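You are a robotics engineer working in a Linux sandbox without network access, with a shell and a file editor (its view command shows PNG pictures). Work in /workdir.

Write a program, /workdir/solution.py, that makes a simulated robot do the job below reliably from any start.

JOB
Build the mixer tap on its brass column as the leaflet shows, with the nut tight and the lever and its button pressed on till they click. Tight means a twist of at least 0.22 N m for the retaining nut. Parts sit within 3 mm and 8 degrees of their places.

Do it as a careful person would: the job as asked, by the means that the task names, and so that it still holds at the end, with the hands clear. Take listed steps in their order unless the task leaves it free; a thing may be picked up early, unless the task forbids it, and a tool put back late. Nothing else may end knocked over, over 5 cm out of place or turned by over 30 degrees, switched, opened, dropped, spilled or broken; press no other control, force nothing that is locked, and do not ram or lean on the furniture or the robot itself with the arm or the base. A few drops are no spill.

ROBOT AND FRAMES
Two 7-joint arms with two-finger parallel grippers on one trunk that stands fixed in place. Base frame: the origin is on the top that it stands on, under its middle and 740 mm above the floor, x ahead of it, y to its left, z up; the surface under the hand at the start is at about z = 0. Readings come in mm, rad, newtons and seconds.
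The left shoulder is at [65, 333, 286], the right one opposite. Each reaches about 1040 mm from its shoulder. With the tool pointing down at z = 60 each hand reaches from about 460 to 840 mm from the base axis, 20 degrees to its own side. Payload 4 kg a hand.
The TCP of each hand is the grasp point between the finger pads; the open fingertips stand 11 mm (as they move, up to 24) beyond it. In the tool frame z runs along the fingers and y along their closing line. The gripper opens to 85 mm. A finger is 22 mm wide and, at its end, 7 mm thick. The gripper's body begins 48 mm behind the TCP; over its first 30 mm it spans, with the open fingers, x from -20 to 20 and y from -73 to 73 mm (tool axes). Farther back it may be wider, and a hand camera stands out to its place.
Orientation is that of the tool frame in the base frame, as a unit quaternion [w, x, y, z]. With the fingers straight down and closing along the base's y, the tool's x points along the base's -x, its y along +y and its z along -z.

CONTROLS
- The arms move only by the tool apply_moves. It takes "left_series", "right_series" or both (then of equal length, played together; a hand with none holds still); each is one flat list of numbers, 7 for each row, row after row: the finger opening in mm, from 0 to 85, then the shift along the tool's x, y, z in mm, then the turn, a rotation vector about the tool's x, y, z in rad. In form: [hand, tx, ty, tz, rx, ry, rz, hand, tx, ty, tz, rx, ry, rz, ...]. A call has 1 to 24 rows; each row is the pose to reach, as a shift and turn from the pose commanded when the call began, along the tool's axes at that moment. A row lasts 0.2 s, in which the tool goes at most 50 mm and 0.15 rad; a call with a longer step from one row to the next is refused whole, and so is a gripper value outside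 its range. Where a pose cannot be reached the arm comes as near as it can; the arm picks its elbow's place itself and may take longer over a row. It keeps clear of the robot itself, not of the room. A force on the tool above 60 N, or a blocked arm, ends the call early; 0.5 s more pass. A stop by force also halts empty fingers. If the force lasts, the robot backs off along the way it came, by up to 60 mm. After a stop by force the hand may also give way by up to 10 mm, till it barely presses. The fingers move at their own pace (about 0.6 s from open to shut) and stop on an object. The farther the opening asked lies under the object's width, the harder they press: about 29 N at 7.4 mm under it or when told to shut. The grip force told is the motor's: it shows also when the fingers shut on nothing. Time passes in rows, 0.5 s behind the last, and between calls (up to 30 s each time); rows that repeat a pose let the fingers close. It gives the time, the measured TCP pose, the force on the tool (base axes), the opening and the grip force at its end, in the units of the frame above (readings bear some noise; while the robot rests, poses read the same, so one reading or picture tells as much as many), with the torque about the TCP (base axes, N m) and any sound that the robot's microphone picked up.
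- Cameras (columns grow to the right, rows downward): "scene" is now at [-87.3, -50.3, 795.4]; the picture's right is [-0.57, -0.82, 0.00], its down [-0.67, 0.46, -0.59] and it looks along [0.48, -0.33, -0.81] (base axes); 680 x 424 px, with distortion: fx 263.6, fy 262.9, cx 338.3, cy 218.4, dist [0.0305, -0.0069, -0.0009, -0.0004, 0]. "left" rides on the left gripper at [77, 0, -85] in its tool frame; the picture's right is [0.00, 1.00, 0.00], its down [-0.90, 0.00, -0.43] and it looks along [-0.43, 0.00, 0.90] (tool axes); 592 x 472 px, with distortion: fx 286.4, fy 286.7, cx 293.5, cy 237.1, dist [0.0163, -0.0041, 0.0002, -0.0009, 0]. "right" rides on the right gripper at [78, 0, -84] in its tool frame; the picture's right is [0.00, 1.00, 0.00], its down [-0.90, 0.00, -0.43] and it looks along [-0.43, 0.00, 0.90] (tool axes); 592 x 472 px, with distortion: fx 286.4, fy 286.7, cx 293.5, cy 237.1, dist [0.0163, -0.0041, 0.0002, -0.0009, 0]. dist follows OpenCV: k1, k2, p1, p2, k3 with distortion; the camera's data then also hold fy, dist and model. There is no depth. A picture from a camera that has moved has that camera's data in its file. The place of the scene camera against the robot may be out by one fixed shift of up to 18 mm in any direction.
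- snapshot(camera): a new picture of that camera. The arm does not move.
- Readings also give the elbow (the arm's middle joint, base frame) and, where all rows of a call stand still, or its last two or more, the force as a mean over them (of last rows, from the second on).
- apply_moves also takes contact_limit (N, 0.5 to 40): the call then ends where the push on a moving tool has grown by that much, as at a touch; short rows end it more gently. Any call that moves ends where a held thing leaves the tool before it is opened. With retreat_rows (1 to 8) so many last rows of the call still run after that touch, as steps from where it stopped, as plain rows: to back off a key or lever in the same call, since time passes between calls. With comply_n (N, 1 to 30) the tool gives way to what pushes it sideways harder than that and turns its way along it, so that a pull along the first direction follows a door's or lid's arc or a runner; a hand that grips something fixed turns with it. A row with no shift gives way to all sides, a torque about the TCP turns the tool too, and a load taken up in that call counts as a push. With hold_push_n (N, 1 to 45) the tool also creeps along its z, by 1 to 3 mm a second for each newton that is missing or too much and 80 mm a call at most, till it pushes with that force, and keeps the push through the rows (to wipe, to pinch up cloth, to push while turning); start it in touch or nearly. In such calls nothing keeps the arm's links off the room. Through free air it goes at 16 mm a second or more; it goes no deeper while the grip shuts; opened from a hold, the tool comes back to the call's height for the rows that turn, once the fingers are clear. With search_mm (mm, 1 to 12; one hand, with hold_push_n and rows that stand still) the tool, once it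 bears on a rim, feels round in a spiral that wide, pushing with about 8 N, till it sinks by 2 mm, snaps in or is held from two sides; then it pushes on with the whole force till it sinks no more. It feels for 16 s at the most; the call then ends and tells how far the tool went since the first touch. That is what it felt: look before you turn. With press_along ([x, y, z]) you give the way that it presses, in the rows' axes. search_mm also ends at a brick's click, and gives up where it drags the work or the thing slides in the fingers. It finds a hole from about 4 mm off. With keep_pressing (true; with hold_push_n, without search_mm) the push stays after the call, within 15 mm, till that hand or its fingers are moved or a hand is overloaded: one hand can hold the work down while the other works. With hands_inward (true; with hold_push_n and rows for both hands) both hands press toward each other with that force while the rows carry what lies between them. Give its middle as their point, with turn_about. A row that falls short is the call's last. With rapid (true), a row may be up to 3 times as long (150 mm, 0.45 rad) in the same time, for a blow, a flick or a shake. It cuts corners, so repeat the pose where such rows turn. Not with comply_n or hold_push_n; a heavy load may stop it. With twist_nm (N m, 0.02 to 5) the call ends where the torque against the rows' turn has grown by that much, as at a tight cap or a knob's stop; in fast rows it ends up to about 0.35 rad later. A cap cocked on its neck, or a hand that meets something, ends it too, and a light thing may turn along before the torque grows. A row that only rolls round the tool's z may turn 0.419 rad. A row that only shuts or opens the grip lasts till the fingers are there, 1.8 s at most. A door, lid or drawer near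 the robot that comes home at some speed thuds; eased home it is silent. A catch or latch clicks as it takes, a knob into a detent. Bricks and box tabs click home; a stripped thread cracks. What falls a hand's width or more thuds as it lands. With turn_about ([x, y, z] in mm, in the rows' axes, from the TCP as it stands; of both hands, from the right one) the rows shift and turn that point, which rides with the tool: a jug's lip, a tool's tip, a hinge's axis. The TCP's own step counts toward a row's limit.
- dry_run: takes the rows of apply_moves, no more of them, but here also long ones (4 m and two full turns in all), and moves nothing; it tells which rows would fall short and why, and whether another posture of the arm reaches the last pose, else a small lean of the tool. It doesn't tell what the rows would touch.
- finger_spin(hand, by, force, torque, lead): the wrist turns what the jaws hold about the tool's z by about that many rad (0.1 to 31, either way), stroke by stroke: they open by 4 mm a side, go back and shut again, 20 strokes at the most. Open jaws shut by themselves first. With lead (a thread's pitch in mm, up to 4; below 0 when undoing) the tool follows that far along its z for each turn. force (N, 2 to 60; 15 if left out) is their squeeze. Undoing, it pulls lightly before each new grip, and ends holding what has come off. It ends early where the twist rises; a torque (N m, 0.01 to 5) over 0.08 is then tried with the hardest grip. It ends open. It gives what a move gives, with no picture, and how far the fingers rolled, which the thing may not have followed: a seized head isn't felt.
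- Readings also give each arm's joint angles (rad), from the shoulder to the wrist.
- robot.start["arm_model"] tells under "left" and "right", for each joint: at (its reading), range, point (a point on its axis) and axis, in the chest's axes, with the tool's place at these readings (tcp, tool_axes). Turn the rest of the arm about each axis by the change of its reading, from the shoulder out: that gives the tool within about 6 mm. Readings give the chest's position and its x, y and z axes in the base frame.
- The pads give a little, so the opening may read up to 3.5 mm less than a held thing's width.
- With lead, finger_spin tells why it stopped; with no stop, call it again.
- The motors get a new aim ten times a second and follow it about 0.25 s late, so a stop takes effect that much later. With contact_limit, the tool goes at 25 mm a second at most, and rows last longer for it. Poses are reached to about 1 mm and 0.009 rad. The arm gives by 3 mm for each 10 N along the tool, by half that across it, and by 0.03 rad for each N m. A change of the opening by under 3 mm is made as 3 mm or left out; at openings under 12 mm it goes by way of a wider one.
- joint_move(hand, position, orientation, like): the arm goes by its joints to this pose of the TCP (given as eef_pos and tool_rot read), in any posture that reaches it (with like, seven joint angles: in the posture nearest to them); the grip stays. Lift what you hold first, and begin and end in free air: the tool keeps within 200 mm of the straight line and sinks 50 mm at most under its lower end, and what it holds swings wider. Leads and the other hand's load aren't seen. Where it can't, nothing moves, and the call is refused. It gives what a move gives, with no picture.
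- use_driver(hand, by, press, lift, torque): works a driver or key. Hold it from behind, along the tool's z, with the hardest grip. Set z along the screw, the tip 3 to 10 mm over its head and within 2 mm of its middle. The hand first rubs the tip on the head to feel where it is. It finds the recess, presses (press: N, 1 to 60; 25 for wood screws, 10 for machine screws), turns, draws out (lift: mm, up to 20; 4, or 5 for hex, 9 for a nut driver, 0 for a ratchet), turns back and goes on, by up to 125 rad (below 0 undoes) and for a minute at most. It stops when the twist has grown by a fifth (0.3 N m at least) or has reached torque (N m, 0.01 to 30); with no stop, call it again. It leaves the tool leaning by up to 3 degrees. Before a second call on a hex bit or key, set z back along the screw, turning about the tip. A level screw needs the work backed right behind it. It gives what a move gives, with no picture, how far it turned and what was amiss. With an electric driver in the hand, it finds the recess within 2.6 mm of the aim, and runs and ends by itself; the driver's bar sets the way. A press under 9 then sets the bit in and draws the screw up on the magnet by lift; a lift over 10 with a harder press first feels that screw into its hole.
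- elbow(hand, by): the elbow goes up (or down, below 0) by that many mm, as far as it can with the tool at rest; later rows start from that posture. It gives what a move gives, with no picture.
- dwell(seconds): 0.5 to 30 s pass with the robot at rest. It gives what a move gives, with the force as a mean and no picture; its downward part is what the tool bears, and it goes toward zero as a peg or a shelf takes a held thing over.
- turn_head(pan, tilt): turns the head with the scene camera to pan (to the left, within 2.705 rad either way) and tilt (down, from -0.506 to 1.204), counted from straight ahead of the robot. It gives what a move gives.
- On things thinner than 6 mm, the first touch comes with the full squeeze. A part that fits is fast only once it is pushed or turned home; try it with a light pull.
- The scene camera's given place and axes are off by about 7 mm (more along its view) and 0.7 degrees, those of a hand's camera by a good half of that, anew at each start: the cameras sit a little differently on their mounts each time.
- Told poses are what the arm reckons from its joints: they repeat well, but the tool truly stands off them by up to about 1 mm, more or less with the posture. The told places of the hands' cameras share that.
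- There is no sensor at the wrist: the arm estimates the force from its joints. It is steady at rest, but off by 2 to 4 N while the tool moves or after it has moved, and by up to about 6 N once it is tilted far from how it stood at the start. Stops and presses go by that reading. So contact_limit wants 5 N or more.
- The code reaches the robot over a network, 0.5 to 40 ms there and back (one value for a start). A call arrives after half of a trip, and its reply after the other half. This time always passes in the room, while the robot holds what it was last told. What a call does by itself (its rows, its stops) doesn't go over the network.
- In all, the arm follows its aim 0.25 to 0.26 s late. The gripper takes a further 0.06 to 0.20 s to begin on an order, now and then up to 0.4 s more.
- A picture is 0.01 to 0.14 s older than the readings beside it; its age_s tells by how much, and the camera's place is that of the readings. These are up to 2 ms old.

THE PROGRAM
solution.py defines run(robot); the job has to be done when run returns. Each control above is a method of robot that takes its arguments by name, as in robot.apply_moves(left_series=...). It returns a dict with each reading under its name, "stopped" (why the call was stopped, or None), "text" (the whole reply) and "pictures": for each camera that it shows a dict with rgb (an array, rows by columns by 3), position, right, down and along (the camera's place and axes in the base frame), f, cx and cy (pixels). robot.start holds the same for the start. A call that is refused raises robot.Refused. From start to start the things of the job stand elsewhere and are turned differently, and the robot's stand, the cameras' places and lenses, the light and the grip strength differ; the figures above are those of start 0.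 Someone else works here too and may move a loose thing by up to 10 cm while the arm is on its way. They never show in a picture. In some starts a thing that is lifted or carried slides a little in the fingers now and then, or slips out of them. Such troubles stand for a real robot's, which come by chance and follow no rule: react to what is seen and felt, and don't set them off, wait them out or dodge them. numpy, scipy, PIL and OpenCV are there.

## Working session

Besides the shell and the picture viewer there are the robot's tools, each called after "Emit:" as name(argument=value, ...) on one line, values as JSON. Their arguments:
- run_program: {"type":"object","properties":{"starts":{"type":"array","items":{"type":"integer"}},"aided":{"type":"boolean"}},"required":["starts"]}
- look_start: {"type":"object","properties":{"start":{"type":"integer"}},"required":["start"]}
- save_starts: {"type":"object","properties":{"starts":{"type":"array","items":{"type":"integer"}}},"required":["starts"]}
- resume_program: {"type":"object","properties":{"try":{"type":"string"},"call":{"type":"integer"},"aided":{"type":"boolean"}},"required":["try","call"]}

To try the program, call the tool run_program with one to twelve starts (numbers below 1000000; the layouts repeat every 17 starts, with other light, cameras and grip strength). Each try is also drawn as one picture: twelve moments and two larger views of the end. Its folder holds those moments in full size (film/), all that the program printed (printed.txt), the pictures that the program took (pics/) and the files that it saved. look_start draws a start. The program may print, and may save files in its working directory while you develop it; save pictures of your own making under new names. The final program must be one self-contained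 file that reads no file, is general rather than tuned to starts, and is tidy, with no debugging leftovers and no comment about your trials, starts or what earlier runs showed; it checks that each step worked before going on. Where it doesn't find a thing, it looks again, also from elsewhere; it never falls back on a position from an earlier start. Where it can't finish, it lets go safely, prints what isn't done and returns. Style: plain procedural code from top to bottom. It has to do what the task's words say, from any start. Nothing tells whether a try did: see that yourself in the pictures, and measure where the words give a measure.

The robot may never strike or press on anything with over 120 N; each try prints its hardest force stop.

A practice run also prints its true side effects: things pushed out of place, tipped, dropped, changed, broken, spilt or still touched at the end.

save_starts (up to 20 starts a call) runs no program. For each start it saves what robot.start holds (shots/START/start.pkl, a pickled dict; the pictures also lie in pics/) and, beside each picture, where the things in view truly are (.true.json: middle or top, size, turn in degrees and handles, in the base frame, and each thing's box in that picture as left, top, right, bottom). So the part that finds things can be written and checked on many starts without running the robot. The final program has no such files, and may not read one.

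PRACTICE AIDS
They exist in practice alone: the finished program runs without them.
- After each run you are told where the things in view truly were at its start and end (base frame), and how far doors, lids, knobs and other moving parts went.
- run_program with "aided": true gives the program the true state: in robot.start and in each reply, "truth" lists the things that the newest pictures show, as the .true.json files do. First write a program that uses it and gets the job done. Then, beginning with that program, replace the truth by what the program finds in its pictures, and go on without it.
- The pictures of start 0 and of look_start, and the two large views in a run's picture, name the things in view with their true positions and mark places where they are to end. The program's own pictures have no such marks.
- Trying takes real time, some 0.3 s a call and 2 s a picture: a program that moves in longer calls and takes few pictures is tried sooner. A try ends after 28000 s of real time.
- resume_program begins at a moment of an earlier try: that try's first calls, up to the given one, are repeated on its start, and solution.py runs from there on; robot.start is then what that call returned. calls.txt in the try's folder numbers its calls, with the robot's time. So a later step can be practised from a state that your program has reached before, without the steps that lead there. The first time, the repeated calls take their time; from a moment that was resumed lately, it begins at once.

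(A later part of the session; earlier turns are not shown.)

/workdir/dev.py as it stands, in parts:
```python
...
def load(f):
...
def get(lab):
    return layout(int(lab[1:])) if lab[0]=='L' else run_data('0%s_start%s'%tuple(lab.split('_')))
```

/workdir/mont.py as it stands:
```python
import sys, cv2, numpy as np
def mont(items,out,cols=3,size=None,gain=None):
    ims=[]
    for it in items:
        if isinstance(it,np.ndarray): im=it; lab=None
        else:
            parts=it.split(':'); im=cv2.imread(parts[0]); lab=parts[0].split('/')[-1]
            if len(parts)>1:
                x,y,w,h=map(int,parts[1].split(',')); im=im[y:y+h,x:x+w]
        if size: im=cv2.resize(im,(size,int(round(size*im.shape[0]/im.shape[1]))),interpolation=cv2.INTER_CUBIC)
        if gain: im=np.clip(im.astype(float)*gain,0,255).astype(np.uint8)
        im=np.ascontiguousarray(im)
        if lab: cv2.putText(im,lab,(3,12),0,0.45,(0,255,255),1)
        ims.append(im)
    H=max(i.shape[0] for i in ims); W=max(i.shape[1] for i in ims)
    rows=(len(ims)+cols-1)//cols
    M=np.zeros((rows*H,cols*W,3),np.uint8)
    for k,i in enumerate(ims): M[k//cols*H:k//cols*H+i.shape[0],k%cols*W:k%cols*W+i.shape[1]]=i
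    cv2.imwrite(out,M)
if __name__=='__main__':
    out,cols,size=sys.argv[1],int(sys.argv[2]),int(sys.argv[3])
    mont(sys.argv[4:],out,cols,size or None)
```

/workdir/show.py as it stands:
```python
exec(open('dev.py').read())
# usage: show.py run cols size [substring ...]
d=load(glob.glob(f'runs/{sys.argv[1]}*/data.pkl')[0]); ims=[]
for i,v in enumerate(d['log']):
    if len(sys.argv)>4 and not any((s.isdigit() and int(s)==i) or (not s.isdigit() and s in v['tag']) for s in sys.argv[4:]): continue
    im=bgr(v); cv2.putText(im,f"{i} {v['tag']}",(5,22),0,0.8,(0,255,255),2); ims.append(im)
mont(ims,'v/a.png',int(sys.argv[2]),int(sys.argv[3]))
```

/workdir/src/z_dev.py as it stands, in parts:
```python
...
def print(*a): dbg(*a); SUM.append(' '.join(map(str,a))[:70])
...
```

Emit:
run_program(starts=[1004,1005,1007,1009,1013,1015], aided=false)

```text
start 1004: the program ran to its end; ended at 758 s after 400 calls; force stops 0; side effects: none; picture: runs/037_start1004/film.png
truly, at the start (base frame, mm): foot ring middle [173.0, 206.0, 6.0], turned -77.0 degrees; glide ring middle [183.0, 355.0, 4.0], turned 84.0 degrees; swivel spout middle [163.0, 144.0, 28.0], turned 63.0 degrees; glide ring middle [374.0, -121.0, 4.0], turned -27.0 degrees; mixer cartridge middle [255.0, -192.0, 35.0], turned 142.0 degrees; limiter ring middle [-25.0, 363.0, 5.0], turned -24.0 degrees; cover dome middle [137.0, 20.0, 22.0], turned -13.0 degrees; retaining nut middle [258.0, 2.0, 15.0], turned 153.0 degrees; tap lever middle [215.0, -97.0, 17.0], turned -110.0 degrees; cover button middle [393.0, 4.0, 8.0], turned 38.0 degrees; leaflet middle [562.0, 103.0, 133.0], turned -92.0 degrees; spout rest middle [345.0, 388.0, 23.0], turned 0.0 degrees
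truly, at the end (base frame, mm): foot ring middle [335.0, 115.0, 26.0], turned -105.0 degrees; glide ring middle [335.0, 115.0, 36.0], turned 83.0 degrees; swivel spout middle [261.0, 114.0, 78.0], turned -89.0 degrees; cover dome middle [335.0, 115.0, 112.0], turned 78.0 degrees; tap lever middle [298.0, 115.0, 153.0], turned -90.0 degrees; cover button middle [334.0, 115.0, 166.0], turned -7.0 degrees; spout rest middle [345.0, 388.0, 23.0], turned 0.0 degrees; leaflet middle [562.0, 103.0, 133.0], turned -92.0 degrees
Trying again, since that ring is not the foot ring. | Trying again, since that ring is not the foot ring. | The tap is built.

start 1005: the program ran to its end; ended at 1538 s after 979 calls; force stops 0; side effects: none; picture: runs/037_start1005/film.png
truly, at the start (base frame, mm): foot ring middle [175.0, -144.0, 6.0], turned 112.0 degrees; glide ring middle [150.0, 23.0, 4.0], turned -18.0 degrees; swivel spout middle [308.0, 196.0, 28.0], turned 128.0 degrees; mixer cartridge middle [263.0, -313.0, 35.0], turned -83.0 degrees; limiter ring middle [472.0, 109.0, 5.0], turned 159.0 degrees; cover dome middle [429.0, -305.0, 22.0], turned -177.0 degrees; retaining nut middle [342.0, -320.0, 15.0], turned 29.0 degrees; tap lever middle [451.0, -425.0, 17.0], turned -47.0 degrees; cover button middle [248.0, -480.0, 8.0], turned -28.0 degrees; leaflet middle [624.0, -113.0, 133.0], turned -90.0 degrees; spout rest middle [315.0, 172.0, 23.0], turned 3.0 degrees
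truly, at the end (base frame, mm): foot ring middle [385.0, -134.0, 26.0], turned 85.0 degrees; glide ring middle [385.0, -135.0, 36.0], turned -31.0 degrees; swivel spout middle [301.0, -138.0, 103.0], turned -89.0 degrees; glide ring middle [371.0, -253.0, 29.0], turned -3.0 degrees; mixer cartridge middle [263.0, -313.0, 35.0], turned -83.0 degrees; limiter ring middle [472.0, 109.0, 5.0], turned 159.0 degrees; cover dome middle [430.0, 568.0, 30.0], turned -80.0 degrees; retaining nut middle [342.0, -320.0, 15.0], turned 29.0 degrees; tap lever middle [451.0, -425.0, 17.0], turned -47.0 degrees; cover button middle [248.0, -480.0, 8.0], turned -28.0 degrees; filter cartridge middle [285.0, 435.0, 48.0], turned 25.0 degrees; filter cartridge middle [355.0, 505.0, 48.0], turned 50.0 degrees; spout rest middle [310.0, 181.0, 23.0], turned 3.0 degrees; filter cartridge middle [255.0, 525.0, 48.0], turned 0.0 degrees; leaflet middle [624.0, -113.0, 133.0], turned -90.0 degrees; filter housing middle [395.0, 697.0, 93.0], turned -90.0 degrees
Trying again, since the glide ring is no longer where it was. | Trying again, since the glide ring is no longer where it was. | Giving up, since the glide ring slipped out. | Not done: glide ring, cartridge, nut, limiter ring, dome, lever, butto

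start 1007: the program ran to its end; ended at 699 s after 379 calls; force stops 0; side effects: none; picture: runs/037_start1007/film.png
truly, at the start (base frame, mm): foot ring middle [225.0, -218.0, 6.0], turned 0.0 degrees; glide ring middle [203.0, 57.0, 4.0], turned 95.0 degrees; swivel spout middle [331.0, 266.0, 36.0], turned -109.0 degrees; glide ring middle [506.0, -309.0, 4.0], turned -163.0 degrees; mixer cartridge middle [205.0, -80.0, 35.0], turned 62.0 degrees; limiter ring middle [163.0, 129.0, 5.0], turned -20.0 degrees; cover dome middle [312.0, -168.0, 22.0], turned 91.0 degrees; retaining nut middle [269.0, -332.0, 15.0], turned 142.0 degrees; tap lever middle [447.0, -195.0, 17.0], turned 2.0 degrees; cover button middle [373.0, -264.0, 8.0], turned -27.0 degrees; leaflet middle [611.0, -11.0, 133.0], turned -87.0 degrees; spout rest middle [400.0, 225.0, 23.0], turned -4.0 degrees
truly, at the end (base frame, mm): foot ring middle [385.0, -35.0, 26.0], turned 17.0 degrees; glide ring middle [385.0, -35.0, 36.0], turned 48.0 degrees; swivel spout middle [311.0, -35.0, 78.0], turned -90.0 degrees; glide ring middle [385.0, -35.0, 87.0], turned 173.0 degrees; mixer cartridge middle [383.0, -35.0, 117.0], turned -90.0 degrees; limiter ring middle [385.0, -35.0, 126.0], turned -43.0 degrees; cover dome middle [385.0, -34.0, 112.0], turned 90.0 degrees; tap lever middle [348.0, -36.0, 153.0], turned -90.0 degrees; cover button middle [385.0, -35.0, 166.0], turned -5.0 degrees; spout rest middle [400.0, 225.0, 23.0], turned -4.0 degrees; filter cartridge middle [285.0, 535.0, 48.0], turned 25.0 degrees; filter cartridge middle [355.0, 605.0, 48.0], turned 50.0 degrees; filter cartridge middle [255.0, 625.0, 48.0], turned 0.0 degrees
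Trying again, since that ring is not the foot ring. | The tap is built.

start 1009: the program ran to its end; ended at 859 s after 455 calls; force stops 0; side effects: none; picture: runs/037_start1009/film.png
truly, at the start (base frame, mm): foot ring middle [298.0, 232.0, 6.0], turned -6.0 degrees; glide ring middle [23.0, 167.0, 4.0], turned 68.0 degrees; swivel spout middle [218.0, 446.0, 29.0], turned 125.0 degrees; glide ring middle [439.0, -122.0, 4.0], turned 8.0 degrees; mixer cartridge middle [261.0, 150.0, 35.0], turned 81.0 degrees; cover dome middle [108.0, -34.0, 22.0], turned -108.0 degrees; retaining nut middle [341.0, -205.0, 15.0], turned 106.0 degrees; tap lever middle [168.0, -236.0, 17.0], turned -100.0 degrees; cover button middle [313.0, -60.0, 8.0], turned -159.0 degrees; leaflet middle [578.0, 173.0, 133.0], turned -87.0 degrees; spout rest middle [395.0, 337.0, 23.0], turned 0.0 degrees; filter cartridge middle [285.0, 635.0, 48.0], turned 25.0 degrees; filter cartridge middle [355.0, 705.0, 48.0], turned 50.0 degrees; filter cartridge middle [255.0, 725.0, 48.0], turned 0.0 degrees
truly, at the end (base frame, mm): foot ring middle [385.0, 65.0, 26.0], turned -29.0 degrees; glide ring middle [385.0, 64.0, 87.0], turned 113.0 degrees; swivel spout middle [311.0, 64.0, 78.0], turned -89.0 degrees; glide ring middle [385.0, 65.0, 36.0], turned 53.0 degrees; cover dome middle [386.0, 64.0, 112.0], turned -85.0 degrees; tap lever middle [349.0, 65.0, 153.0], turned -90.0 degrees; cover button middle [385.0, 64.0, 166.0], turned -136.0 degrees; spout rest middle [395.0, 337.0, 23.0], turned 0.0 degrees; leaflet middle [578.0, 173.0, 133.0], turned -87.0 degrees; filter cartridge middle [285.0, 635.0, 48.0], turned 25.0 degrees
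Trying again, since that ring is not the foot ring. | Trying again, since that ring is not the foot ring. | The tap is built.

start 1013: the program ran to its end; ended at 989 s after 536 calls; force stops 0; side effects: none; picture: runs/037_start1013/film.png
truly, at the start (base frame, mm): foot ring middle [210.0, -388.0, 6.0], turned -130.0 degrees; glide ring middle [157.0, -184.0, 4.0], turned -52.0 degrees; swivel spout middle [400.0, -157.0, 28.0], turned 88.0 degrees; glide ring middle [159.0, -485.0, 4.0], turned 27.0 degrees; mixer cartridge middle [472.0, -503.0, 35.0], turned 106.0 degrees; limiter ring middle [196.0, -100.0, 5.0], turned 160.0 degrees; cover dome middle [336.0, -617.0, 22.0], turned 172.0 degrees; retaining nut middle [194.0, -729.0, 15.0], turned 97.0 degrees; tap lever middle [162.0, -565.0, 17.0], turned -88.0 degrees; cover button middle [346.0, -548.0, 8.0], turned 175.0 degrees; spout rest middle [411.0, -152.0, 23.0], turned -8.0 degrees; filter cartridge middle [285.0, 185.0, 48.0], turned 25.0 degrees; filter cartridge middle [355.0, 255.0, 48.0], turned 50.0 degrees; leaflet middle [627.0, -368.0, 133.0], turned -88.0 degrees
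truly, at the end (base frame, mm): foot ring middle [385.0, -385.0, 26.0], turned -90.0 degrees; glide ring middle [385.0, -384.0, 87.0], turned -96.0 degrees; swivel spout middle [311.0, -386.0, 78.0], turned -89.0 degrees; glide ring middle [385.0, -385.0, 36.0], turned 70.0 degrees; cover dome middle [386.0, -386.0, 112.0], turned -164.0 degrees; tap lever middle [348.0, -385.0, 153.0], turned -90.0 degrees; cover button middle [387.0, -386.0, 171.0], turned 42.0 degrees; filter housing middle [395.0, 447.0, 93.0], turned -90.0 degrees; stained cartridge middle [395.0, 447.0, 82.0], turned -10.0 degrees; filter cartridge middle [355.0, 255.0, 48.0], turned 50.0 degrees; filter cartridge middle [255.0, 275.0, 48.0], turned 0.0 degrees; filter cartridge middle [285.0, 185.0, 48.0], turned 25.0 degrees; leaflet middle [629.0, -368.0, 133.0], turned -88.0 degrees; spout rest middle [410.0, -162.0, 23.0], turned -8.0 degrees; filter base middle [395.0, 515.0, 85.0], turned -90.0 degrees
Trying again, since the lever does not go on. | Trying again, since the right arm was stopped on its way: stopped in r | Giving up, since the button did not click. | Not done: button.

start 1015: the program ran to its end; ended at 756 s after 400 calls; force stops 0; side effects: none; picture: runs/037_start1015/film.png
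truly, at the start (base frame, mm): foot ring middle [256.0, 257.0, 6.0], turned -140.0 degrees; glide ring middle [215.0, 409.0, 4.0], turned 38.0 degrees; swivel spout middle [237.0, 33.0, 28.0], turned -51.0 degrees; glide ring middle [176.0, -172.0, 4.0], turned 1.0 degrees; mixer cartridge middle [423.0, -273.0, 35.0], turned -109.0 degrees; limiter ring middle [145.0, 199.0, 5.0], turned 63.0 degrees; cover dome middle [378.0, -183.0, 22.0], turned 155.0 degrees; retaining nut middle [309.0, -475.0, 15.0], turned -6.0 degrees; tap lever middle [315.0, -301.0, 17.0], turned 29.0 degrees; cover button middle [142.0, -256.0, 8.0], turned -163.0 degrees; leaflet middle [608.0, -64.0, 133.0], turned -88.0 degrees; spout rest middle [395.0, 238.0, 23.0], turned 0.0 degrees
truly, at the end (base frame, mm): foot ring middle [385.0, -35.0, 26.0], turned 150.0 degrees; glide ring middle [385.0, -35.0, 87.0], turned 17.0 degrees; swivel spout middle [311.0, -35.0, 78.0], turned -90.0 degrees; glide ring middle [385.0, -34.0, 36.0], turned 0.0 degrees; limiter ring middle [385.0, -35.0, 126.0], turned 41.0 degrees; cover dome middle [386.0, -35.0, 112.0], turned 133.0 degrees; tap lever middle [348.0, -35.0, 153.0], turned -90.0 degrees; cover button middle [385.0, -34.0, 166.0], turned 108.0 degrees; spout rest middle [395.0, 238.0, 23.0], turned 0.0 degrees; filter cartridge middle [285.0, 535.0, 48.0], turned 25.0 degrees; filter cartridge middle [355.0, 605.0, 48.0], turned 50.0 degrees; leaflet middle [608.0, -64.0, 133.0], turned -88.0 degrees; filter cartridge middle [255.0, 625.0, 48.0], turned 0.0 degrees
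Trying again, since that ring is not the foot ring. | Trying again, since that ring is not the foot ring. | The tap is built.
```

```bash
cd /workdir; cat runs/037_start1005/log.txt | cut -c1-170 | head -120
```

```text
plate 3.0 [ 392.5 -145.    20. ]
cal left 7 [ 384.6 -135.     0. ] 0.98 [ 0.9 -0.6  1.5]
untwist left [ 0.8  0.   0.8  1.8 -0.   1.4  0.1]
cal right 7 [ 384.7 -135.1    0. ] 0.97 [-1.  -2.9  1.6]
== foot ring call 110 t 157.3 q3 1.112
 inspect foot ring [150.  23.   0.] ['0.49 [150.  23.]']
 plan right True 0.3 tilt 0.0 [-0. -0. 21.]
 hover [-0.2  1.5 -0. ] 0.64
 footness [-1.9 -3.2 -0.6 -1.3] -5.8
Trying again, since that ring is not the foot ring.
 inspect foot ring [ 146. -433.    0.] ['0.52 [ 145. -432.]']
 plan right True 4.0 tilt 0.5 [ 3. -3. 24.]
 hover [ 3.5 -3.5 -0. ] 0.65
 footness [-3.2 -2.3 -1.1 -1.7] -6.8
Trying again, since that ring is not the foot ring.
 inspect foot ring [ 175. -144.    0.] ['0.50 [ 175. -144.]']
 plan right True 1.7 tilt 0.2 [ 0.  1. 23.]
 hover [-0.  0. -0.] 0.96
 footness [0.9 1.4 3.9 3.2] 6.4
 shut 57.7
 lowered False -0.1
== glide ring call 148 t 218.1 q3 0.796
 inspect glide ring [150.  23.   0.] ['1.00 [150.  23.]']
 plan right True 1.3 tilt 0.0 [-0. -0. 21.]
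 hover [0.2 0.4 0. ] 1.0
 footness [-2.5 -2.1 -0.9 -1.2] -6.1
 shut 56.8
 lowered False -0.1
== spout call 167 t 248.6 q3 0.36
 room []
 inspect spout [243. 146.   7.] ['0.70 [244. 147.]']
 plan left True 15.6 tilt 0.22 [101.   0.  59.]
 hover [-0.2  1.4 -1.8] 0.45
Trying again, since a finger met something beside the spout.
 inspect spout [244. 147.   7.] ['0.62 [244. 147.]']
 plan left True 16.2 tilt 0.03 [57.  0. 43.]
 hover [-1.5  0.1 -1.2] 0.71
 shut 21.2
  hub [ 1.  -0.5] [1.2 7.2] 0.41
  hub [1.  5.8] [-8.1 -1. ] 0.37
  lag -2.6
 lowered True -0.1
 spout yaw 0.1 0.85 []
== glide ring call 212 t 342.5 q3 0.621
untwist left [ 0.8  0.   0.8  1.7 -0.   1.4  0.1]
 inspect glide ring [ 145. -432.   -0.] ['0.99 [ 145. -432.]']
 plan right True 4.3 tilt 0.4 [ 1. -1. 24.]
 hover [ 0.2 -0.1  0. ] 1.0
 footness [-2.5 -2.2 -1.1 -1.4] -6.5
 shut 56.0
  STOP 229 apply_moves stopped in row 16 (right hand): the held thing left the tool; the commanded pose is now the measured one
Trying again, since the right arm was stopped on its way: stopped in row 16 (right hand): the held thing left the tool; the commanded pose is now the measured one.
 inspect glide ring [ 384. -139.    0.] []
 inspect glide ring [150.  23.   0.] []
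 inspect glide ring [ 145. -432.   -0.] []
 inspect glide ring [ 174. -145.   -0.] []
untwist right [ 1.9 -0.2  1.7  1.8  0.2  1.4 -0.1]
 inspect glide ring [ 438. -292.    0.] ['0.42 [ 426. -308.]']
 plan right True 0.1 tilt 0.0 [-0.  0. 21.]
 hover [ 0.9 -0.2 -0. ] 0.07
Trying again, since the glide ring is no longer where it was.
 inspect glide ring [ 426. -308.   -0.] ['0.40 [ 429. -305.]']
 plan right True 0.5 tilt 0.0 [-0.  0. 21.]
 hover [ 3.3 -2.1  0. ] 0.1
Trying again, since the glide ring is no longer where it was.
 inspect glide ring [ 429. -305.   -0.] []
 inspect glide ring [ 441. -278.    0.] []
 inspect glide ring [241. 172.   0.] []
 inspect glide ring [268. 161.  -0.] []
 inspect glide ring [237. 137.   0.] []
 inspect glide ring [ 371. -230.    0.] []
 inspect glide ring [ 438. -328.    0.] ['0.36 [ 418. -297.]']
 inspect glide ring [ 418. -297.   -0.] ['0.34 [ 421. -318.]']
 inspect glide ring [ 421. -318.    0.] ['0.40 [ 435. -293.]']
 inspect glide ring [ 435. -293.   -0.] ['0.35 [ 412. -308.]']
 inspect glide ring [ 412. -308.    0.] []
 inspect glide ring [ 412. -308.    0.] []
 inspect glide ring [ 339. -303.   -0.] []
untwist right [ 1.3  0.2  1.6  1.8 -0.2  1.4  0.3]
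 inspect glide ring [ 435. -296.   -0.] ['0.36 [ 412. -308.]']
 inspect glide ring [ 412. -308.    0.] []
 inspect glide ring [ 412. -308.    0.] []
 inspect glide ring [ 369. -275.    0.] []
Trying again, since the glide ring was not found.
 inspect glide ring [ 436. -281.    0.] ['0.36 [ 418. -315.]']
 inspect glide ring [ 418. -315.    0.] ['0.39 [ 442. -292.]']
 inspect glide ring [ 442. -292.    0.] ['0.36 [ 419. -315.]']
 inspect glide ring [ 371. -230.    0.] []
 inspect glide ring [ 418. -315.    0.] []
 inspect glide ring [ 437. -328.    0.] []
 inspect glide ring [ 339. -303.   -0.] []
untwist right [ 0.8  0.   0.9  1.8 -0.   1.4  0.1]
 inspect glide ring [ 369. -275.    0.] ['0.29 [ 458. -318.]']
 inspect glide ring [ 458. -318.    0.] ['0.30 [ 417. -306.]']
 inspect glide ring [ 417. -306.    0.] ['0.34 [ 418. -302.]']
 plan right True 2.2 tilt 0.0 [-0.  0. 21.]
 hover [ 0.3 -0.4  0. ] 0.15
Trying again, since the glide ring is no longer where it was.
 inspect glide ring [ 418. -302.    0.] []
 inspect glide ring [ 369. -275.    0.] ['0.26 [ 432. -319.]']
 inspect glide ring [ 432. -319.    0.] ['0.31 [ 416. -300.]']
 inspect glide ring [ 416. -300.    0.] ['0.25 [ 419. -306.]']
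 plan right True 1.1 tilt 0.0 [-0.  0. 21.]
 hover [ 0.  -1.5  0. ] 0.15
Trying again, since the glide ring is no longer where it was.
 inspect glide ring [ 419. -306.   -0.] []
 inspect glide ring [ 369. -275.    0.] []
 inspect glide ring [ 458. -318.    0.] ['0.27 [ 405. -285.]']
 inspect glide ring [ 405. -285.    0.] []
 inspect glide ring [ 405. -285.    0.] []
untwist left [ 1.2  0.6  2.   1.8 -0.6  1.7  0.9]
 inspect glide ring [ 435. -281.    0.] []
 inspect glide ring [ 370. -230.    0.] ['0.36 [ 440. -318.]']
 inspect glide ring [ 440. -318.   -0.] []
untwist right [ 1.2  0.1  1.3  1.8 -0.1  1.4  0.1]
 inspect glide ring [ 440. -318.   -0.] []
 inspect glide ring [ 335. -312.   -0.] ['0.30 [ 456. -289.]']
 inspect glide ring [ 456. -289.    0.] []
 inspect glide ring [ 456. -289.    0.] []
 inspect glide ring [ 369. -275.    0.] ['0.27 [ 453. -333.]']
```

```bash
cd /workdir; sed -n '/== dome/,$p' runs/037_start1013/log.txt | cut -c1-190; head -5 runs/037_start1013/log.txt
```

```text
== dome call 251 t 513.9 q3 0.688
 inspect dome [ 336. -618.    0.] ['0.99 [ 336. -618.]']
 plan right True 0.1 tilt 0.0 [-0.  0. 31.]
 hover [-0.1 -0.1  0. ] 0.96
 shut 58.5
 lowered True 1.0
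== lever call 274 t 550.6 q3 0.77
 inspect lever [ 197. -564.    0.] ['0.67 [ 199. -564.]']
 plan right True 0.5 tilt 0.0 [ 0. -0. 28.]
 hover [ 1.2 -0.3  0. ] 0.66
 shut 42.2
  STOP 288 apply_moves stopped in row 4 (right hand): the held thing left the tool; the commanded pose is now the measured one
Trying again, since the right arm was stopped on its way: stopped in row 4 (right hand): the held thing left the tool; the commanded pose is now the measured one.
 inspect lever [ 250. -543.    0.] []
 inspect lever [ 197. -564.    0.] []
 inspect lever [ 364. -156.    0.] []
 inspect lever [ 543. -562.   -0.] []
 inspect lever [ -68. -310.   -0.] []
 inspect lever [ 533. -283.    0.] []
untwist right [-1.1  0.5 -1.7  1.7  0.5  1.5 -0.6]
 inspect lever [ 355. -554.    0.] ['0.34 [ 356. -553.]']
 plan right True 1.7 tilt 0.1 [-1. -0. 29.]
 hover [-0.6 -0.1  0. ] 0.37
 shut 41.5
 lowered True 12.0
  STOP 369 apply_moves stopped in row 4 (right hand): it sank and bears again, or is held from two sides; the commanded pose is now the measure
  feel [-0.2  0.6  0. ] stopped in row 4 (right hand): it sank and bears again, or is held from two sides; the com
 felt 12.0
 lowered True 12.8
  STOP 376 apply_moves stopped in row 4 (right hand): it sank and bears again, or is held from two sides; the commanded pose is now the measure
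  feel [ 0.2  0.5 -0.7] stopped in row 4 (right hand): it sank and bears again, or is held from two sides; the com
 felt 12.1
Trying again, since the lever does not go on.
 inspect lever [300. -85.   0.] ['0.43 [300. -85.]']
 plan right True 0.1 tilt 0.0 [ 0. -0. 28.]
 hover [ 1.  -0.2  0. ] 0.38
 shut 42.2
 lowered True 13.8
  STOP 404 apply_moves stopped in row 4 (right hand): it sank and bears again, or is held from two sides; the commanded pose is now the measure
  feel [ 1.3  1.4 -1.7] stopped in row 4 (right hand): it sank and bears again, or is held from two sides; the com
 felt 12.1
  STOP 405 apply_moves stopped in row 4 (right hand): it sank and bears again, or is held from two sides; the commanded pose is now the measure
  feel [-1.7 -1.1 -0.6] stopped in row 4 (right hand): it sank and bears again, or is held from two sides; the com
 felt 11.5
 lowered True 12.2
  STOP 412 apply_moves stopped in row 4 (right hand): it sank and bears again, or is held from two sides; the commanded pose is now the measure
  feel [ 0.1  0.3 -0.5] stopped in row 4 (right hand): it sank and bears again, or is held from two sides; the com
 felt 11.7
Trying again, since the lever does not go on.
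 inspect lever [ 270. -595.    0.] ['0.42 [ 270. -595.]']
 plan right True 0.1 tilt 0.0 [ 0. -0. 28.]
 hover [-0.1 -0.3  0. ] 0.4
 shut 42.2
 lowered True 13.0
  STOP 441 apply_moves stopped in row 4 (right hand): it sank and bears again, or is held from two sides; the commanded pose is now the measure
  feel [ 1.7  0.  -1.3] stopped in row 4 (right hand): it sank and bears again, or is held from two sides; the com
 felt 11.7
 lowered True 14.0
  STOP 448 apply_moves stopped in row 4 (right hand): it sank and bears again, or is held from two sides; the commanded pose is now the measure
  feel [ 2.8 -0.1 -2.1] stopped in row 4 (right hand): it sank and bears again, or is held from two sides; the com
 felt 11.9
  STOP 449 apply_moves stopped in row 4 (right hand): it sank and bears again, or is held from two sides; the commanded pose is now the measure
  feel [-1.4  0.2  0.2] stopped in row 4 (right hand): it sank and bears again, or is held from two sides; the com
 felt 12.1
Trying again, since the lever does not go on.
 inspect lever [ 270. -595.    0.] ['0.39 [ 270. -595.]']
 plan right True 0.1 tilt 0.0 [ 0. -0. 28.]
 hover [-0.6 -0.5  0. ] 0.38
 shut 42.2
  STOP 467 apply_moves stopped in row 6 (right hand): the held thing left the tool; the commanded pose is now the measured one
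Trying again, since the right arm was stopped on its way: stopped in row 6 (right hand): the held thing left the tool; the commanded pose is now the measured one.
 inspect lever [ 270. -595.    0.] ['0.72 [ 195. -634.]']
 inspect lever [ 195. -634.    0.] ['0.75 [ 194. -635.]']
 plan right True 0.2 tilt 0.0 [ 0. -0. 28.]
 hover [-0.8 -0.3  0. ] 0.75
 shut 42.2
 lowered True -0.2
 touch -0.3 0
  HEARD 497 snap
 pressed -1.6 1
== button call 498 t 936.7 q3 1.772
 inspect button [ 523. -470.   -0.] ['0.49 [ 525. -469.]']
 plan right True 15.0 tilt 0.4 [-4.  0. 31.]
 hover [ 0.1 -0.5 -0. ] 0.54
 shut 15.3
 lowered True 1.2
 touch 4.6 1
 pressed 3.5 1
 touch 4.7 1
 pressed 3.5 1
Giving up, since the button did not click.
Not done: button.
calls 536 pics 84 q3 0.405 t 989.2 real 1032 cpu 60 MB 283
plate 3.0 [ 385.  -397.5   20. ]
cal right 6 [ 385.5 -385.3    0. ] 0.99 [ 0.9  3.1 -2.9]
untwist right [-1.1  0.6 -1.7  1.7  0.6  1.6 -0.7]
== foot ring call 65 t 98.0 q3 1.864
 inspect foot ring [ 209. -388.    0.] ['0.85 [ 211. -388.]', '0.36 [ 160. -484.]']
```

```bash
cd /workdir; cat runs/037_start1005/log.txt | cut -c1-170 | tail -n +121 | grep -v "inspect.*\[\]$"; cat runs/037_start1005/printed.txt | cut -c1-400; ls runs/037_start1005
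```

```text
 inspect glide ring [ 435. -296.   -0.] ['0.26 [ 407. -313.]']
Trying again, since the glide ring was not found.
 inspect glide ring [ 340. -316.   -0.] ['0.29 [ 460. -292.]']
 inspect glide ring [ 371. -229.    0.] ['0.36 [ 440. -317.]']
 inspect glide ring [ 440. -317.    0.] ['0.36 [ 412. -297.]']
untwist right [ 1.3  0.2  1.7  1.8 -0.2  1.4  0.4]
 inspect glide ring [ 435. -296.    0.] ['0.27 [ 426. -296.]']
 plan right True 4.8 tilt 0.0 [-0.  0. 21.]
 hover [ 0.1  0.8 -0. ] 0.14
Trying again, since the glide ring is no longer where it was.
 inspect glide ring [ 426. -296.   -0.] ['0.35 [ 441. -318.]']
 inspect glide ring [ 369. -274.    0.] ['0.25 [ 453. -334.]']
 inspect glide ring [ 453. -334.    0.] ['0.33 [ 408. -299.]']
 inspect glide ring [ 371. -229.    0.] ['0.26 [ 454. -334.]']
 inspect glide ring [ 454. -334.    0.] ['0.33 [ 408. -299.]']
 inspect glide ring [ 408. -299.    0.] ['0.42 [ 433. -307.]']
 inspect glide ring [ 433. -307.   -0.] ['0.36 [ 413. -299.]']
 inspect glide ring [ 413. -299.    0.] ['0.42 [ 432. -306.]']
 plan right True 0.6 tilt 0.0 [-0.  0. 21.]
 hover [ 0.5 -0.2  0. ] 0.22
Trying again, since the glide ring is no longer where it was.
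 inspect glide ring [ 432. -306.   -0.] ['0.37 [ 414. -299.]']
 plan right True 0.2 tilt 0.0 [-0.  0. 21.]
 hover [-0.3  2.4 -0. ] 0.31
 footness [ 0.3 -1.2 -1.3 -0. ] -2.3
 shut 56.8
 lowered True 21.9
  STOP 971 apply_moves stopped in row 4 (right hand): it sank and bears again, or is held from two sides; the commanded pose is now the measure
  feel [ 0.7  0.2 -9.4] stopped in row 4 (right hand): it sank and bears again, or is held from two sides; the com
 felt 12.5
  STOP 972 apply_moves stopped in row 4 (right hand): it sank and bears again, or is held from two sides; the commanded pose is now the measure
  feel [ 7.8  6.1 -8.9] stopped in row 4 (right hand): it sank and bears again, or is held from two sides; the com
 felt 3.6
  STOP 973 apply_moves stopped in row 4 (right hand): it sank and bears again, or is held from two sides; the commanded pose is now the measure
  feel [  4.8   3.4 -23.5] stopped in row 4 (right hand): it sank and bears again, or is held from two sides; the com
Giving up, since the glide ring slipped out.
Not done: glide ring, cartridge, nut, limiter ring, dome, lever, button.
untwist right [ 0.8  0.1  0.8  1.8 -0.   1.4  0.1]
calls 979 pics 247 q3 1.972 t 1538.2 real 1398 cpu 179 MB 587
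Trying again, since the glide ring is no longer where it was. | Trying again, since the glide ring is no longer where it was. | Giving up, since the glide ring slipped out. | Not done: glide ring, cartridge, nut, limiter ring, dome, lever, butto
calls.txt
data.pkl
film
film.png
log.txt
pics
printed.txt
solution.py
```

View /workdir/runs/037_start1005/film.png

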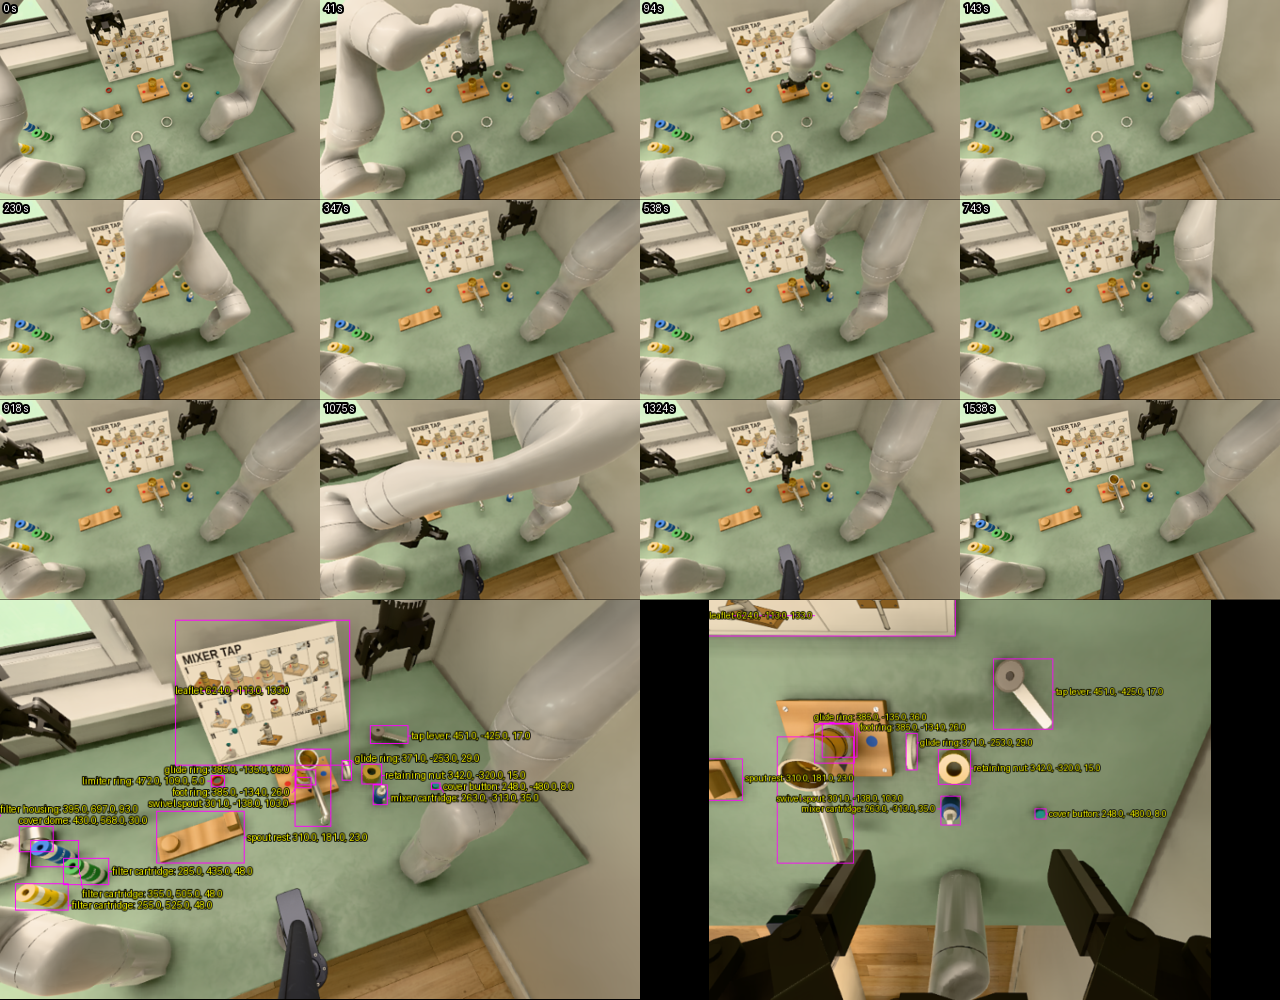

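```bash
cd /workdir; export OMP_NUM_THREADS=1; cat > t_v.py <<'E'
exec(open('dev.py').read())
# usage: t_v.py run cols size R x y z idx...   crops around a point / or "auto" around inspect target
d=get(sys.argv[1]); ims=[]
for i,v in enumerate(d['log']):
    print(i,v['tag'],v['call'],end=' | ')
E
python3 t_v.py 37_1013; echo; python3 show.py 037_start1013 4 400 'lever inspect' 'lever hover' 'button'
```

```text
0  0 | 1  0 | 2  0 | 3 cal 11 | 4 cal 15 | 5 cal 19 | 6 cal 23 | 7 cal 28 | 8 cal 32 | 9  36 | 10  39 | 11  42 | 12  45 | 13  49 | 14  52 | 15  55 | 16  59 | 17  65 | 18 foot ring inspect 69 | 19 foot ring hover 73 | 20 foot ring left 89 | 21 glide ring inspect 92 | 22 glide ring hover 95 | 23 glide ring left 111 | 24 spout inspect 114 | 25 spout hover 118 | 26 spout held 128 | 27 spout held 132 | 28 spout held 138 | 29 spout left 144 | 30 spout yaw 147 | 31 glide ring inspect 153 | 32 glide ring hover 156 | 33 glide ring left 171 | 34 cartridge inspect 174 | 35 cartridge hover 178 | 36 cartridge left 194 | 37 nut inspect 197 | 38 nut hover 200 | 39 nut left 218 | 40 limiter ring inspect 233 | 41 limiter ring hover 236 | 42 limiter ring left 251 | 43 dome inspect 254 | 44 dome hover 257 | 45 dome left 274 | 46 lever inspect 277 | 47 lever hover 280 | 48 lever inspect 292 | 49 lever inspect 296 | 50 lever inspect 300 | 51 lever inspect 303 | 52 lever inspect 307 | 53 lever inspect 313 | 54  317 | 55  321 | 56  325 | 57  328 | 58  332 | 59  335 | 60  338 | 61  342 | 62  348 | 63 lever inspect 352 | 64 lever hover 355 | 65 lever down 370 | 66 lever down 377 | 67 lever inspect 388 | 68 lever hover 391 | 69 lever down 406 | 70 lever down 413 | 71 lever inspect 425 | 72 lever hover 428 | 73 lever down 442 | 74 lever down 450 | 75 lever inspect 461 | 76 lever hover 464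 | 77 lever inspect 471 | 78 lever inspect 474 | 79 lever hover 477 | 80 lever left 492 | 81 button inspect 501 | 82 button hover 504 | 83 button left 519 | 
```

View /workdir/v/a.png

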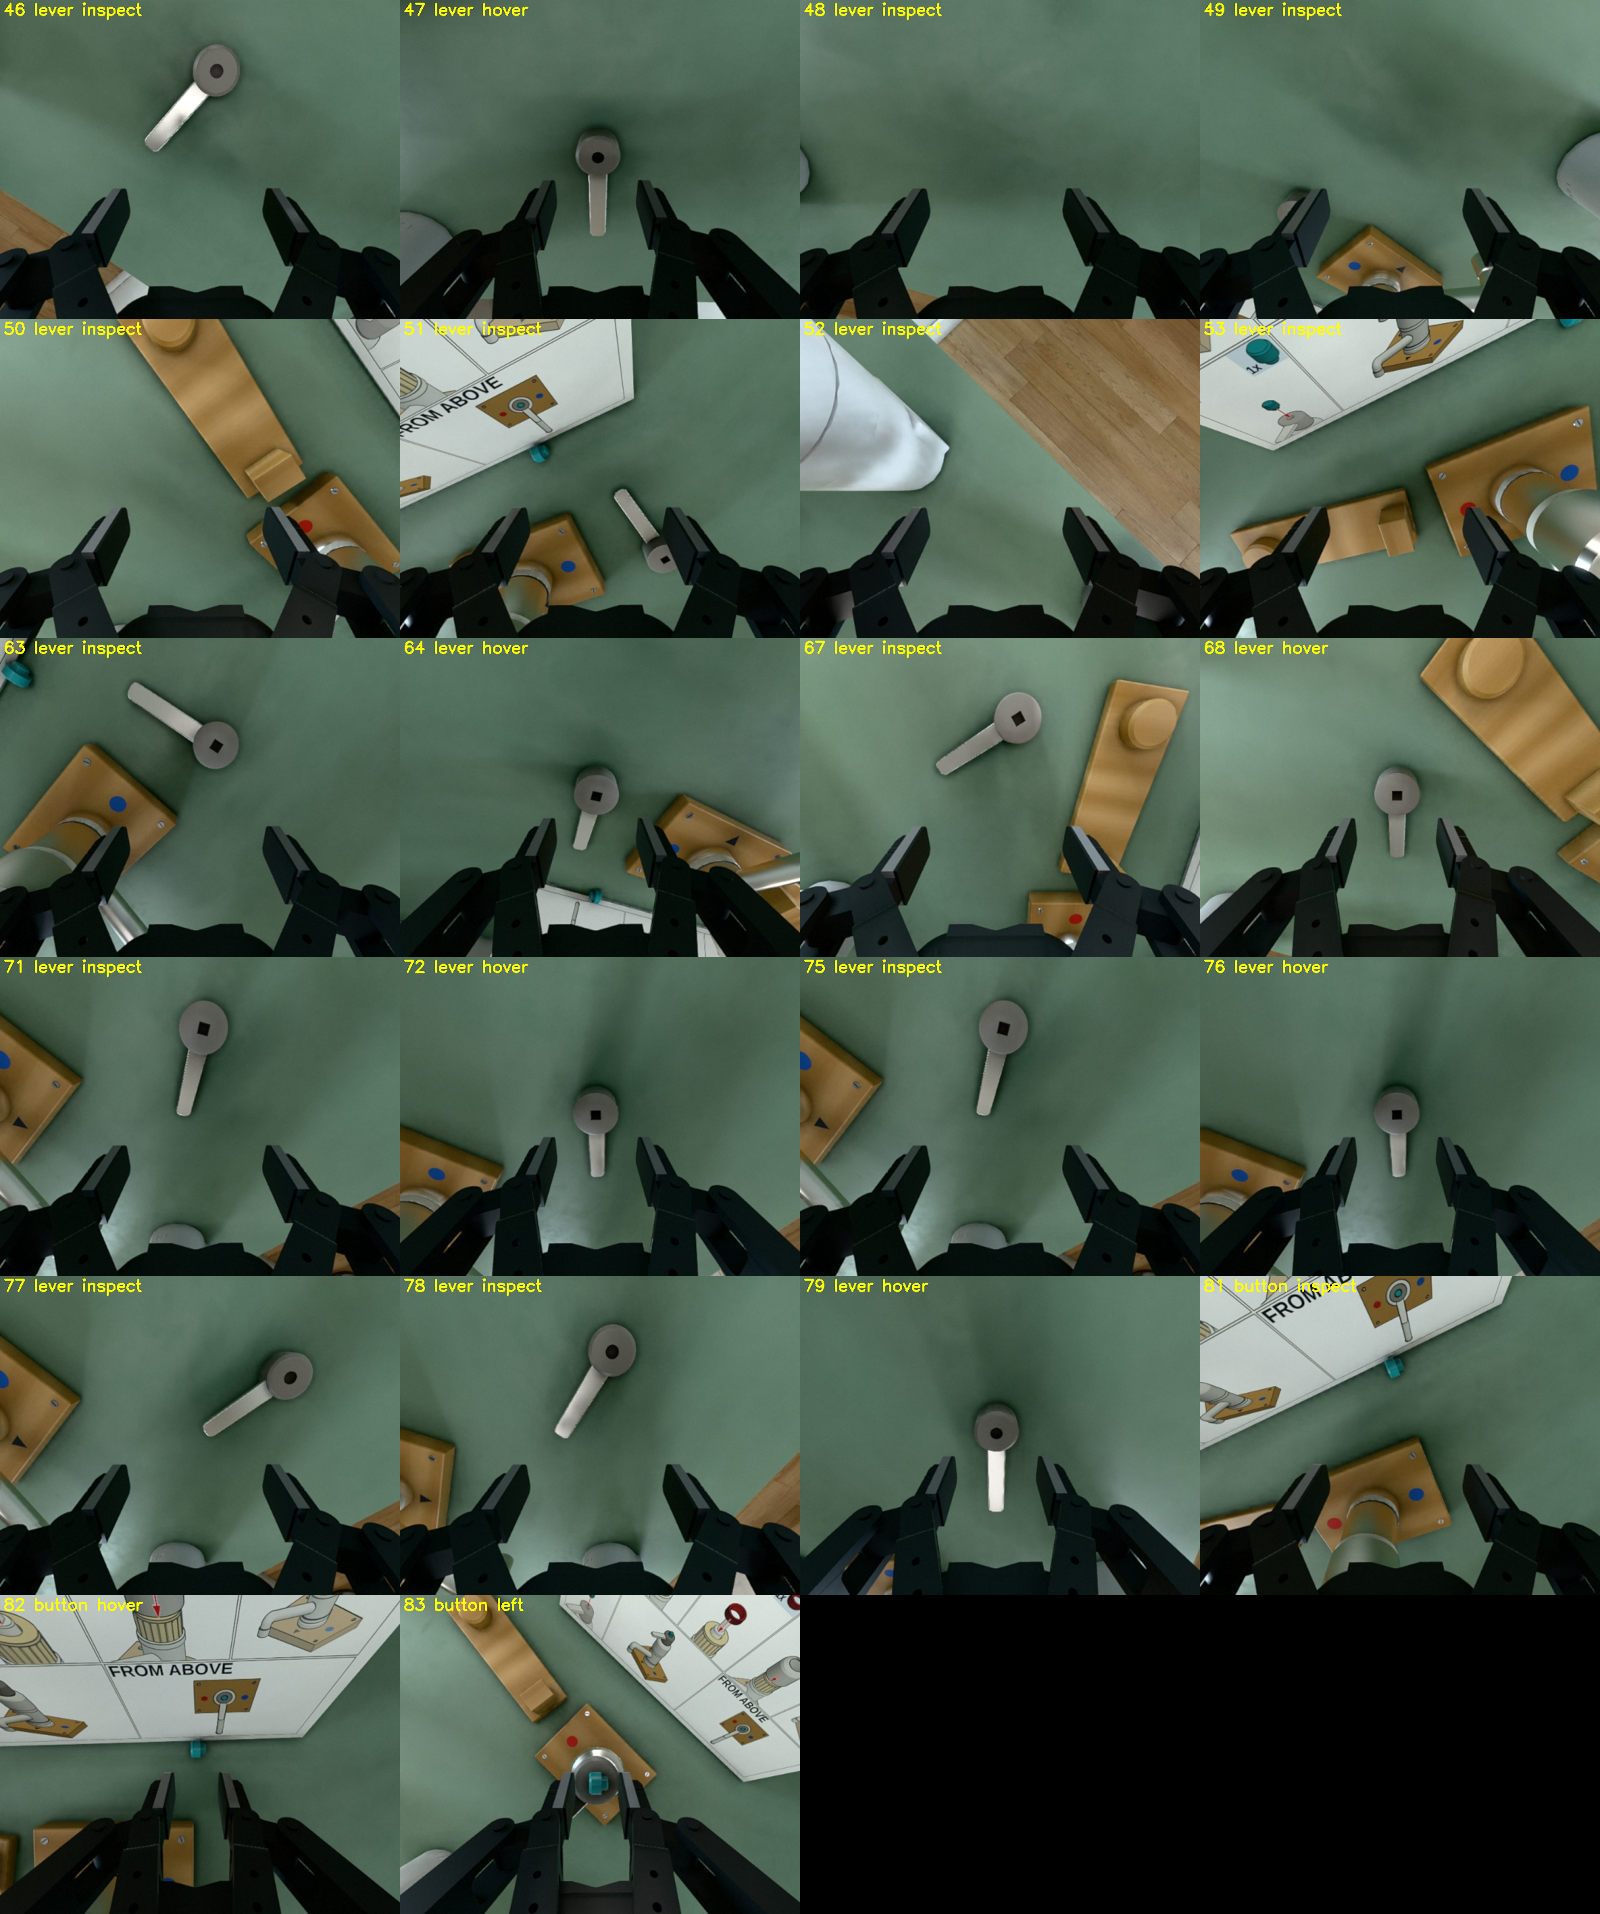

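```bash
cd /workdir; export OMP_NUM_THREADS=1; cat > t_slips.py <<'E'
import pickle,glob,numpy as np
np.set_printoptions(precision=0,suppress=True,linewidth=200)
RENAME={'spout':'swivel spout','cartridge':'mixer cartridge','nut':'retaining nut','dome':'cover dome','lever':'tap lever','button':'cover button'}
exec(open('dev.py').read().split('def fresh')[0])
np.set_printoptions(precision=0,suppress=True,linewidth=200)
for f in sorted(glob.glob('runs/0*/data.pkl')):
    if int(f[5:8])<25 or f[5:8]=='036': continue
    d=pickle.load(open(f,'rb')); T=d.get('trace') or []
    lifts=0; prev=None; out=[]
    for i,t in enumerate(T):
        if t['held'] and not prev: lifts+=1; i0=i
        prev=t['held']
        if t['stopped'] and 'left the tool' in t['stopped'] and t['held']:
            h,n=t['held']; p=t[h][0][0]; p0=T[i0-1][h][0][0]
            land=None
            for v in d['log']:
                if v['call']>=t['call'] and v.get('truth'):
                    c=[x for x in v['truth'] if x['name']==RENAME.get(n,n) and x['foot_top_z'][0]<19]
                    if c: land=min(c,key=lambda x:np.linalg.norm(x['centre']-p)); break
            out.append(f"  lift {lifts} {n} {t['stopped'][11:17]} dt {t['t']-T[i0-1]['t']:.1f} moved {p-p0} w {t[h][1]} land {land and (np.array(land['centre'])-p*[1,1,0], land['tilt'])}")
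    if out: print(f[5:-9],'lifts',lifts); print('\n'.join(out))
E
python3 t_slips.py; ls runs | wc -l; ls -d runs/02[5-9]* runs/03[0-57]* | wc -l
```

```text
025_start111 lifts 6
  lift 5 cartridge row 6  dt 3.6 moved [ 87.  86. 112.] w 0.0 land (array([-36., -56.,  35.]), 0)
029_start115 lifts 11
  lift 5 cartridge row 1  dt 2.9 moved [ 5. -5. 75.] w 0.0 land (array([-3., -1., 35.]), 0)
030_start139 lifts 13
  lift 1 foot ring row 5  dt 3.2 moved [ 39. -71. 105.] w 3.5 land (array([-25.,  34.,   6.]), 0)
  lift 10 lever row 6  dt 1.7 moved [ 0.  1. 75.] w 31.3 land (array([-19., -39.,  17.]), 0)
030_start142 lifts 12
  lift 6 nut row 5  dt 1.4 moved [ 0.  0. 52.] w 0.0 land (array([ 0., -0., 15.]), 0)
  lift 8 limiter ring row 6  dt 1.6 moved [23. 22. 58.] w 0.0 land (array([-10., -22.,   5.]), 0)
034_start213 lifts 13
  lift 6 cartridge row 5  dt 3.0 moved [ 48.  43. 112.] w 0.0 land (array([-61., -47.,  35.]), 0)
  lift 7 cartridge row 6  dt 3.3 moved [ 71.  66. 113.] w 0.0 land (array([-26., -46.,  35.]), 0)
034_start215 lifts 12
  lift 8 dome row 6  dt 3.4 moved [ 33.  83. 136.] w 0.0 land (array([ 18., -67.,  22.]), 0)
  lift 9 dome row 1  dt 2.4 moved [-0.  1. 84.] w 0.0 land (array([ 2., 37., 22.]), 0)
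034_start219 lifts 14
  lift 4 lever row 6  dt 1.5 moved [12. -2. 60.] w 0.0 land (array([24., 14., 17.]), 0)
  lift 9 nut row 6  dt 2.1 moved [-0.  0. 75.] w 0.0 land (array([-14.,   9.,  15.]), 0)
035_start255 lifts 15
  lift 5 spout row 4  dt 3.1 moved [ 51. -60. 110.] w 0.0 land (array([-39.,  38.,  28.]), 13)
037_start1005 lifts 5
  lift 4 glide ring row 16 dt 5.5 moved [240. 295. 115.] w 0.0 land None
037_start1013 lifts 15
  lift 9 lever row 4  dt 3.2 moved [ 52.  22. 148.] w 0.0 land None
  lift 13 lever row 6  dt 1.8 moved [ 0. -0. 75.] w 0.0 land None
104
54
```

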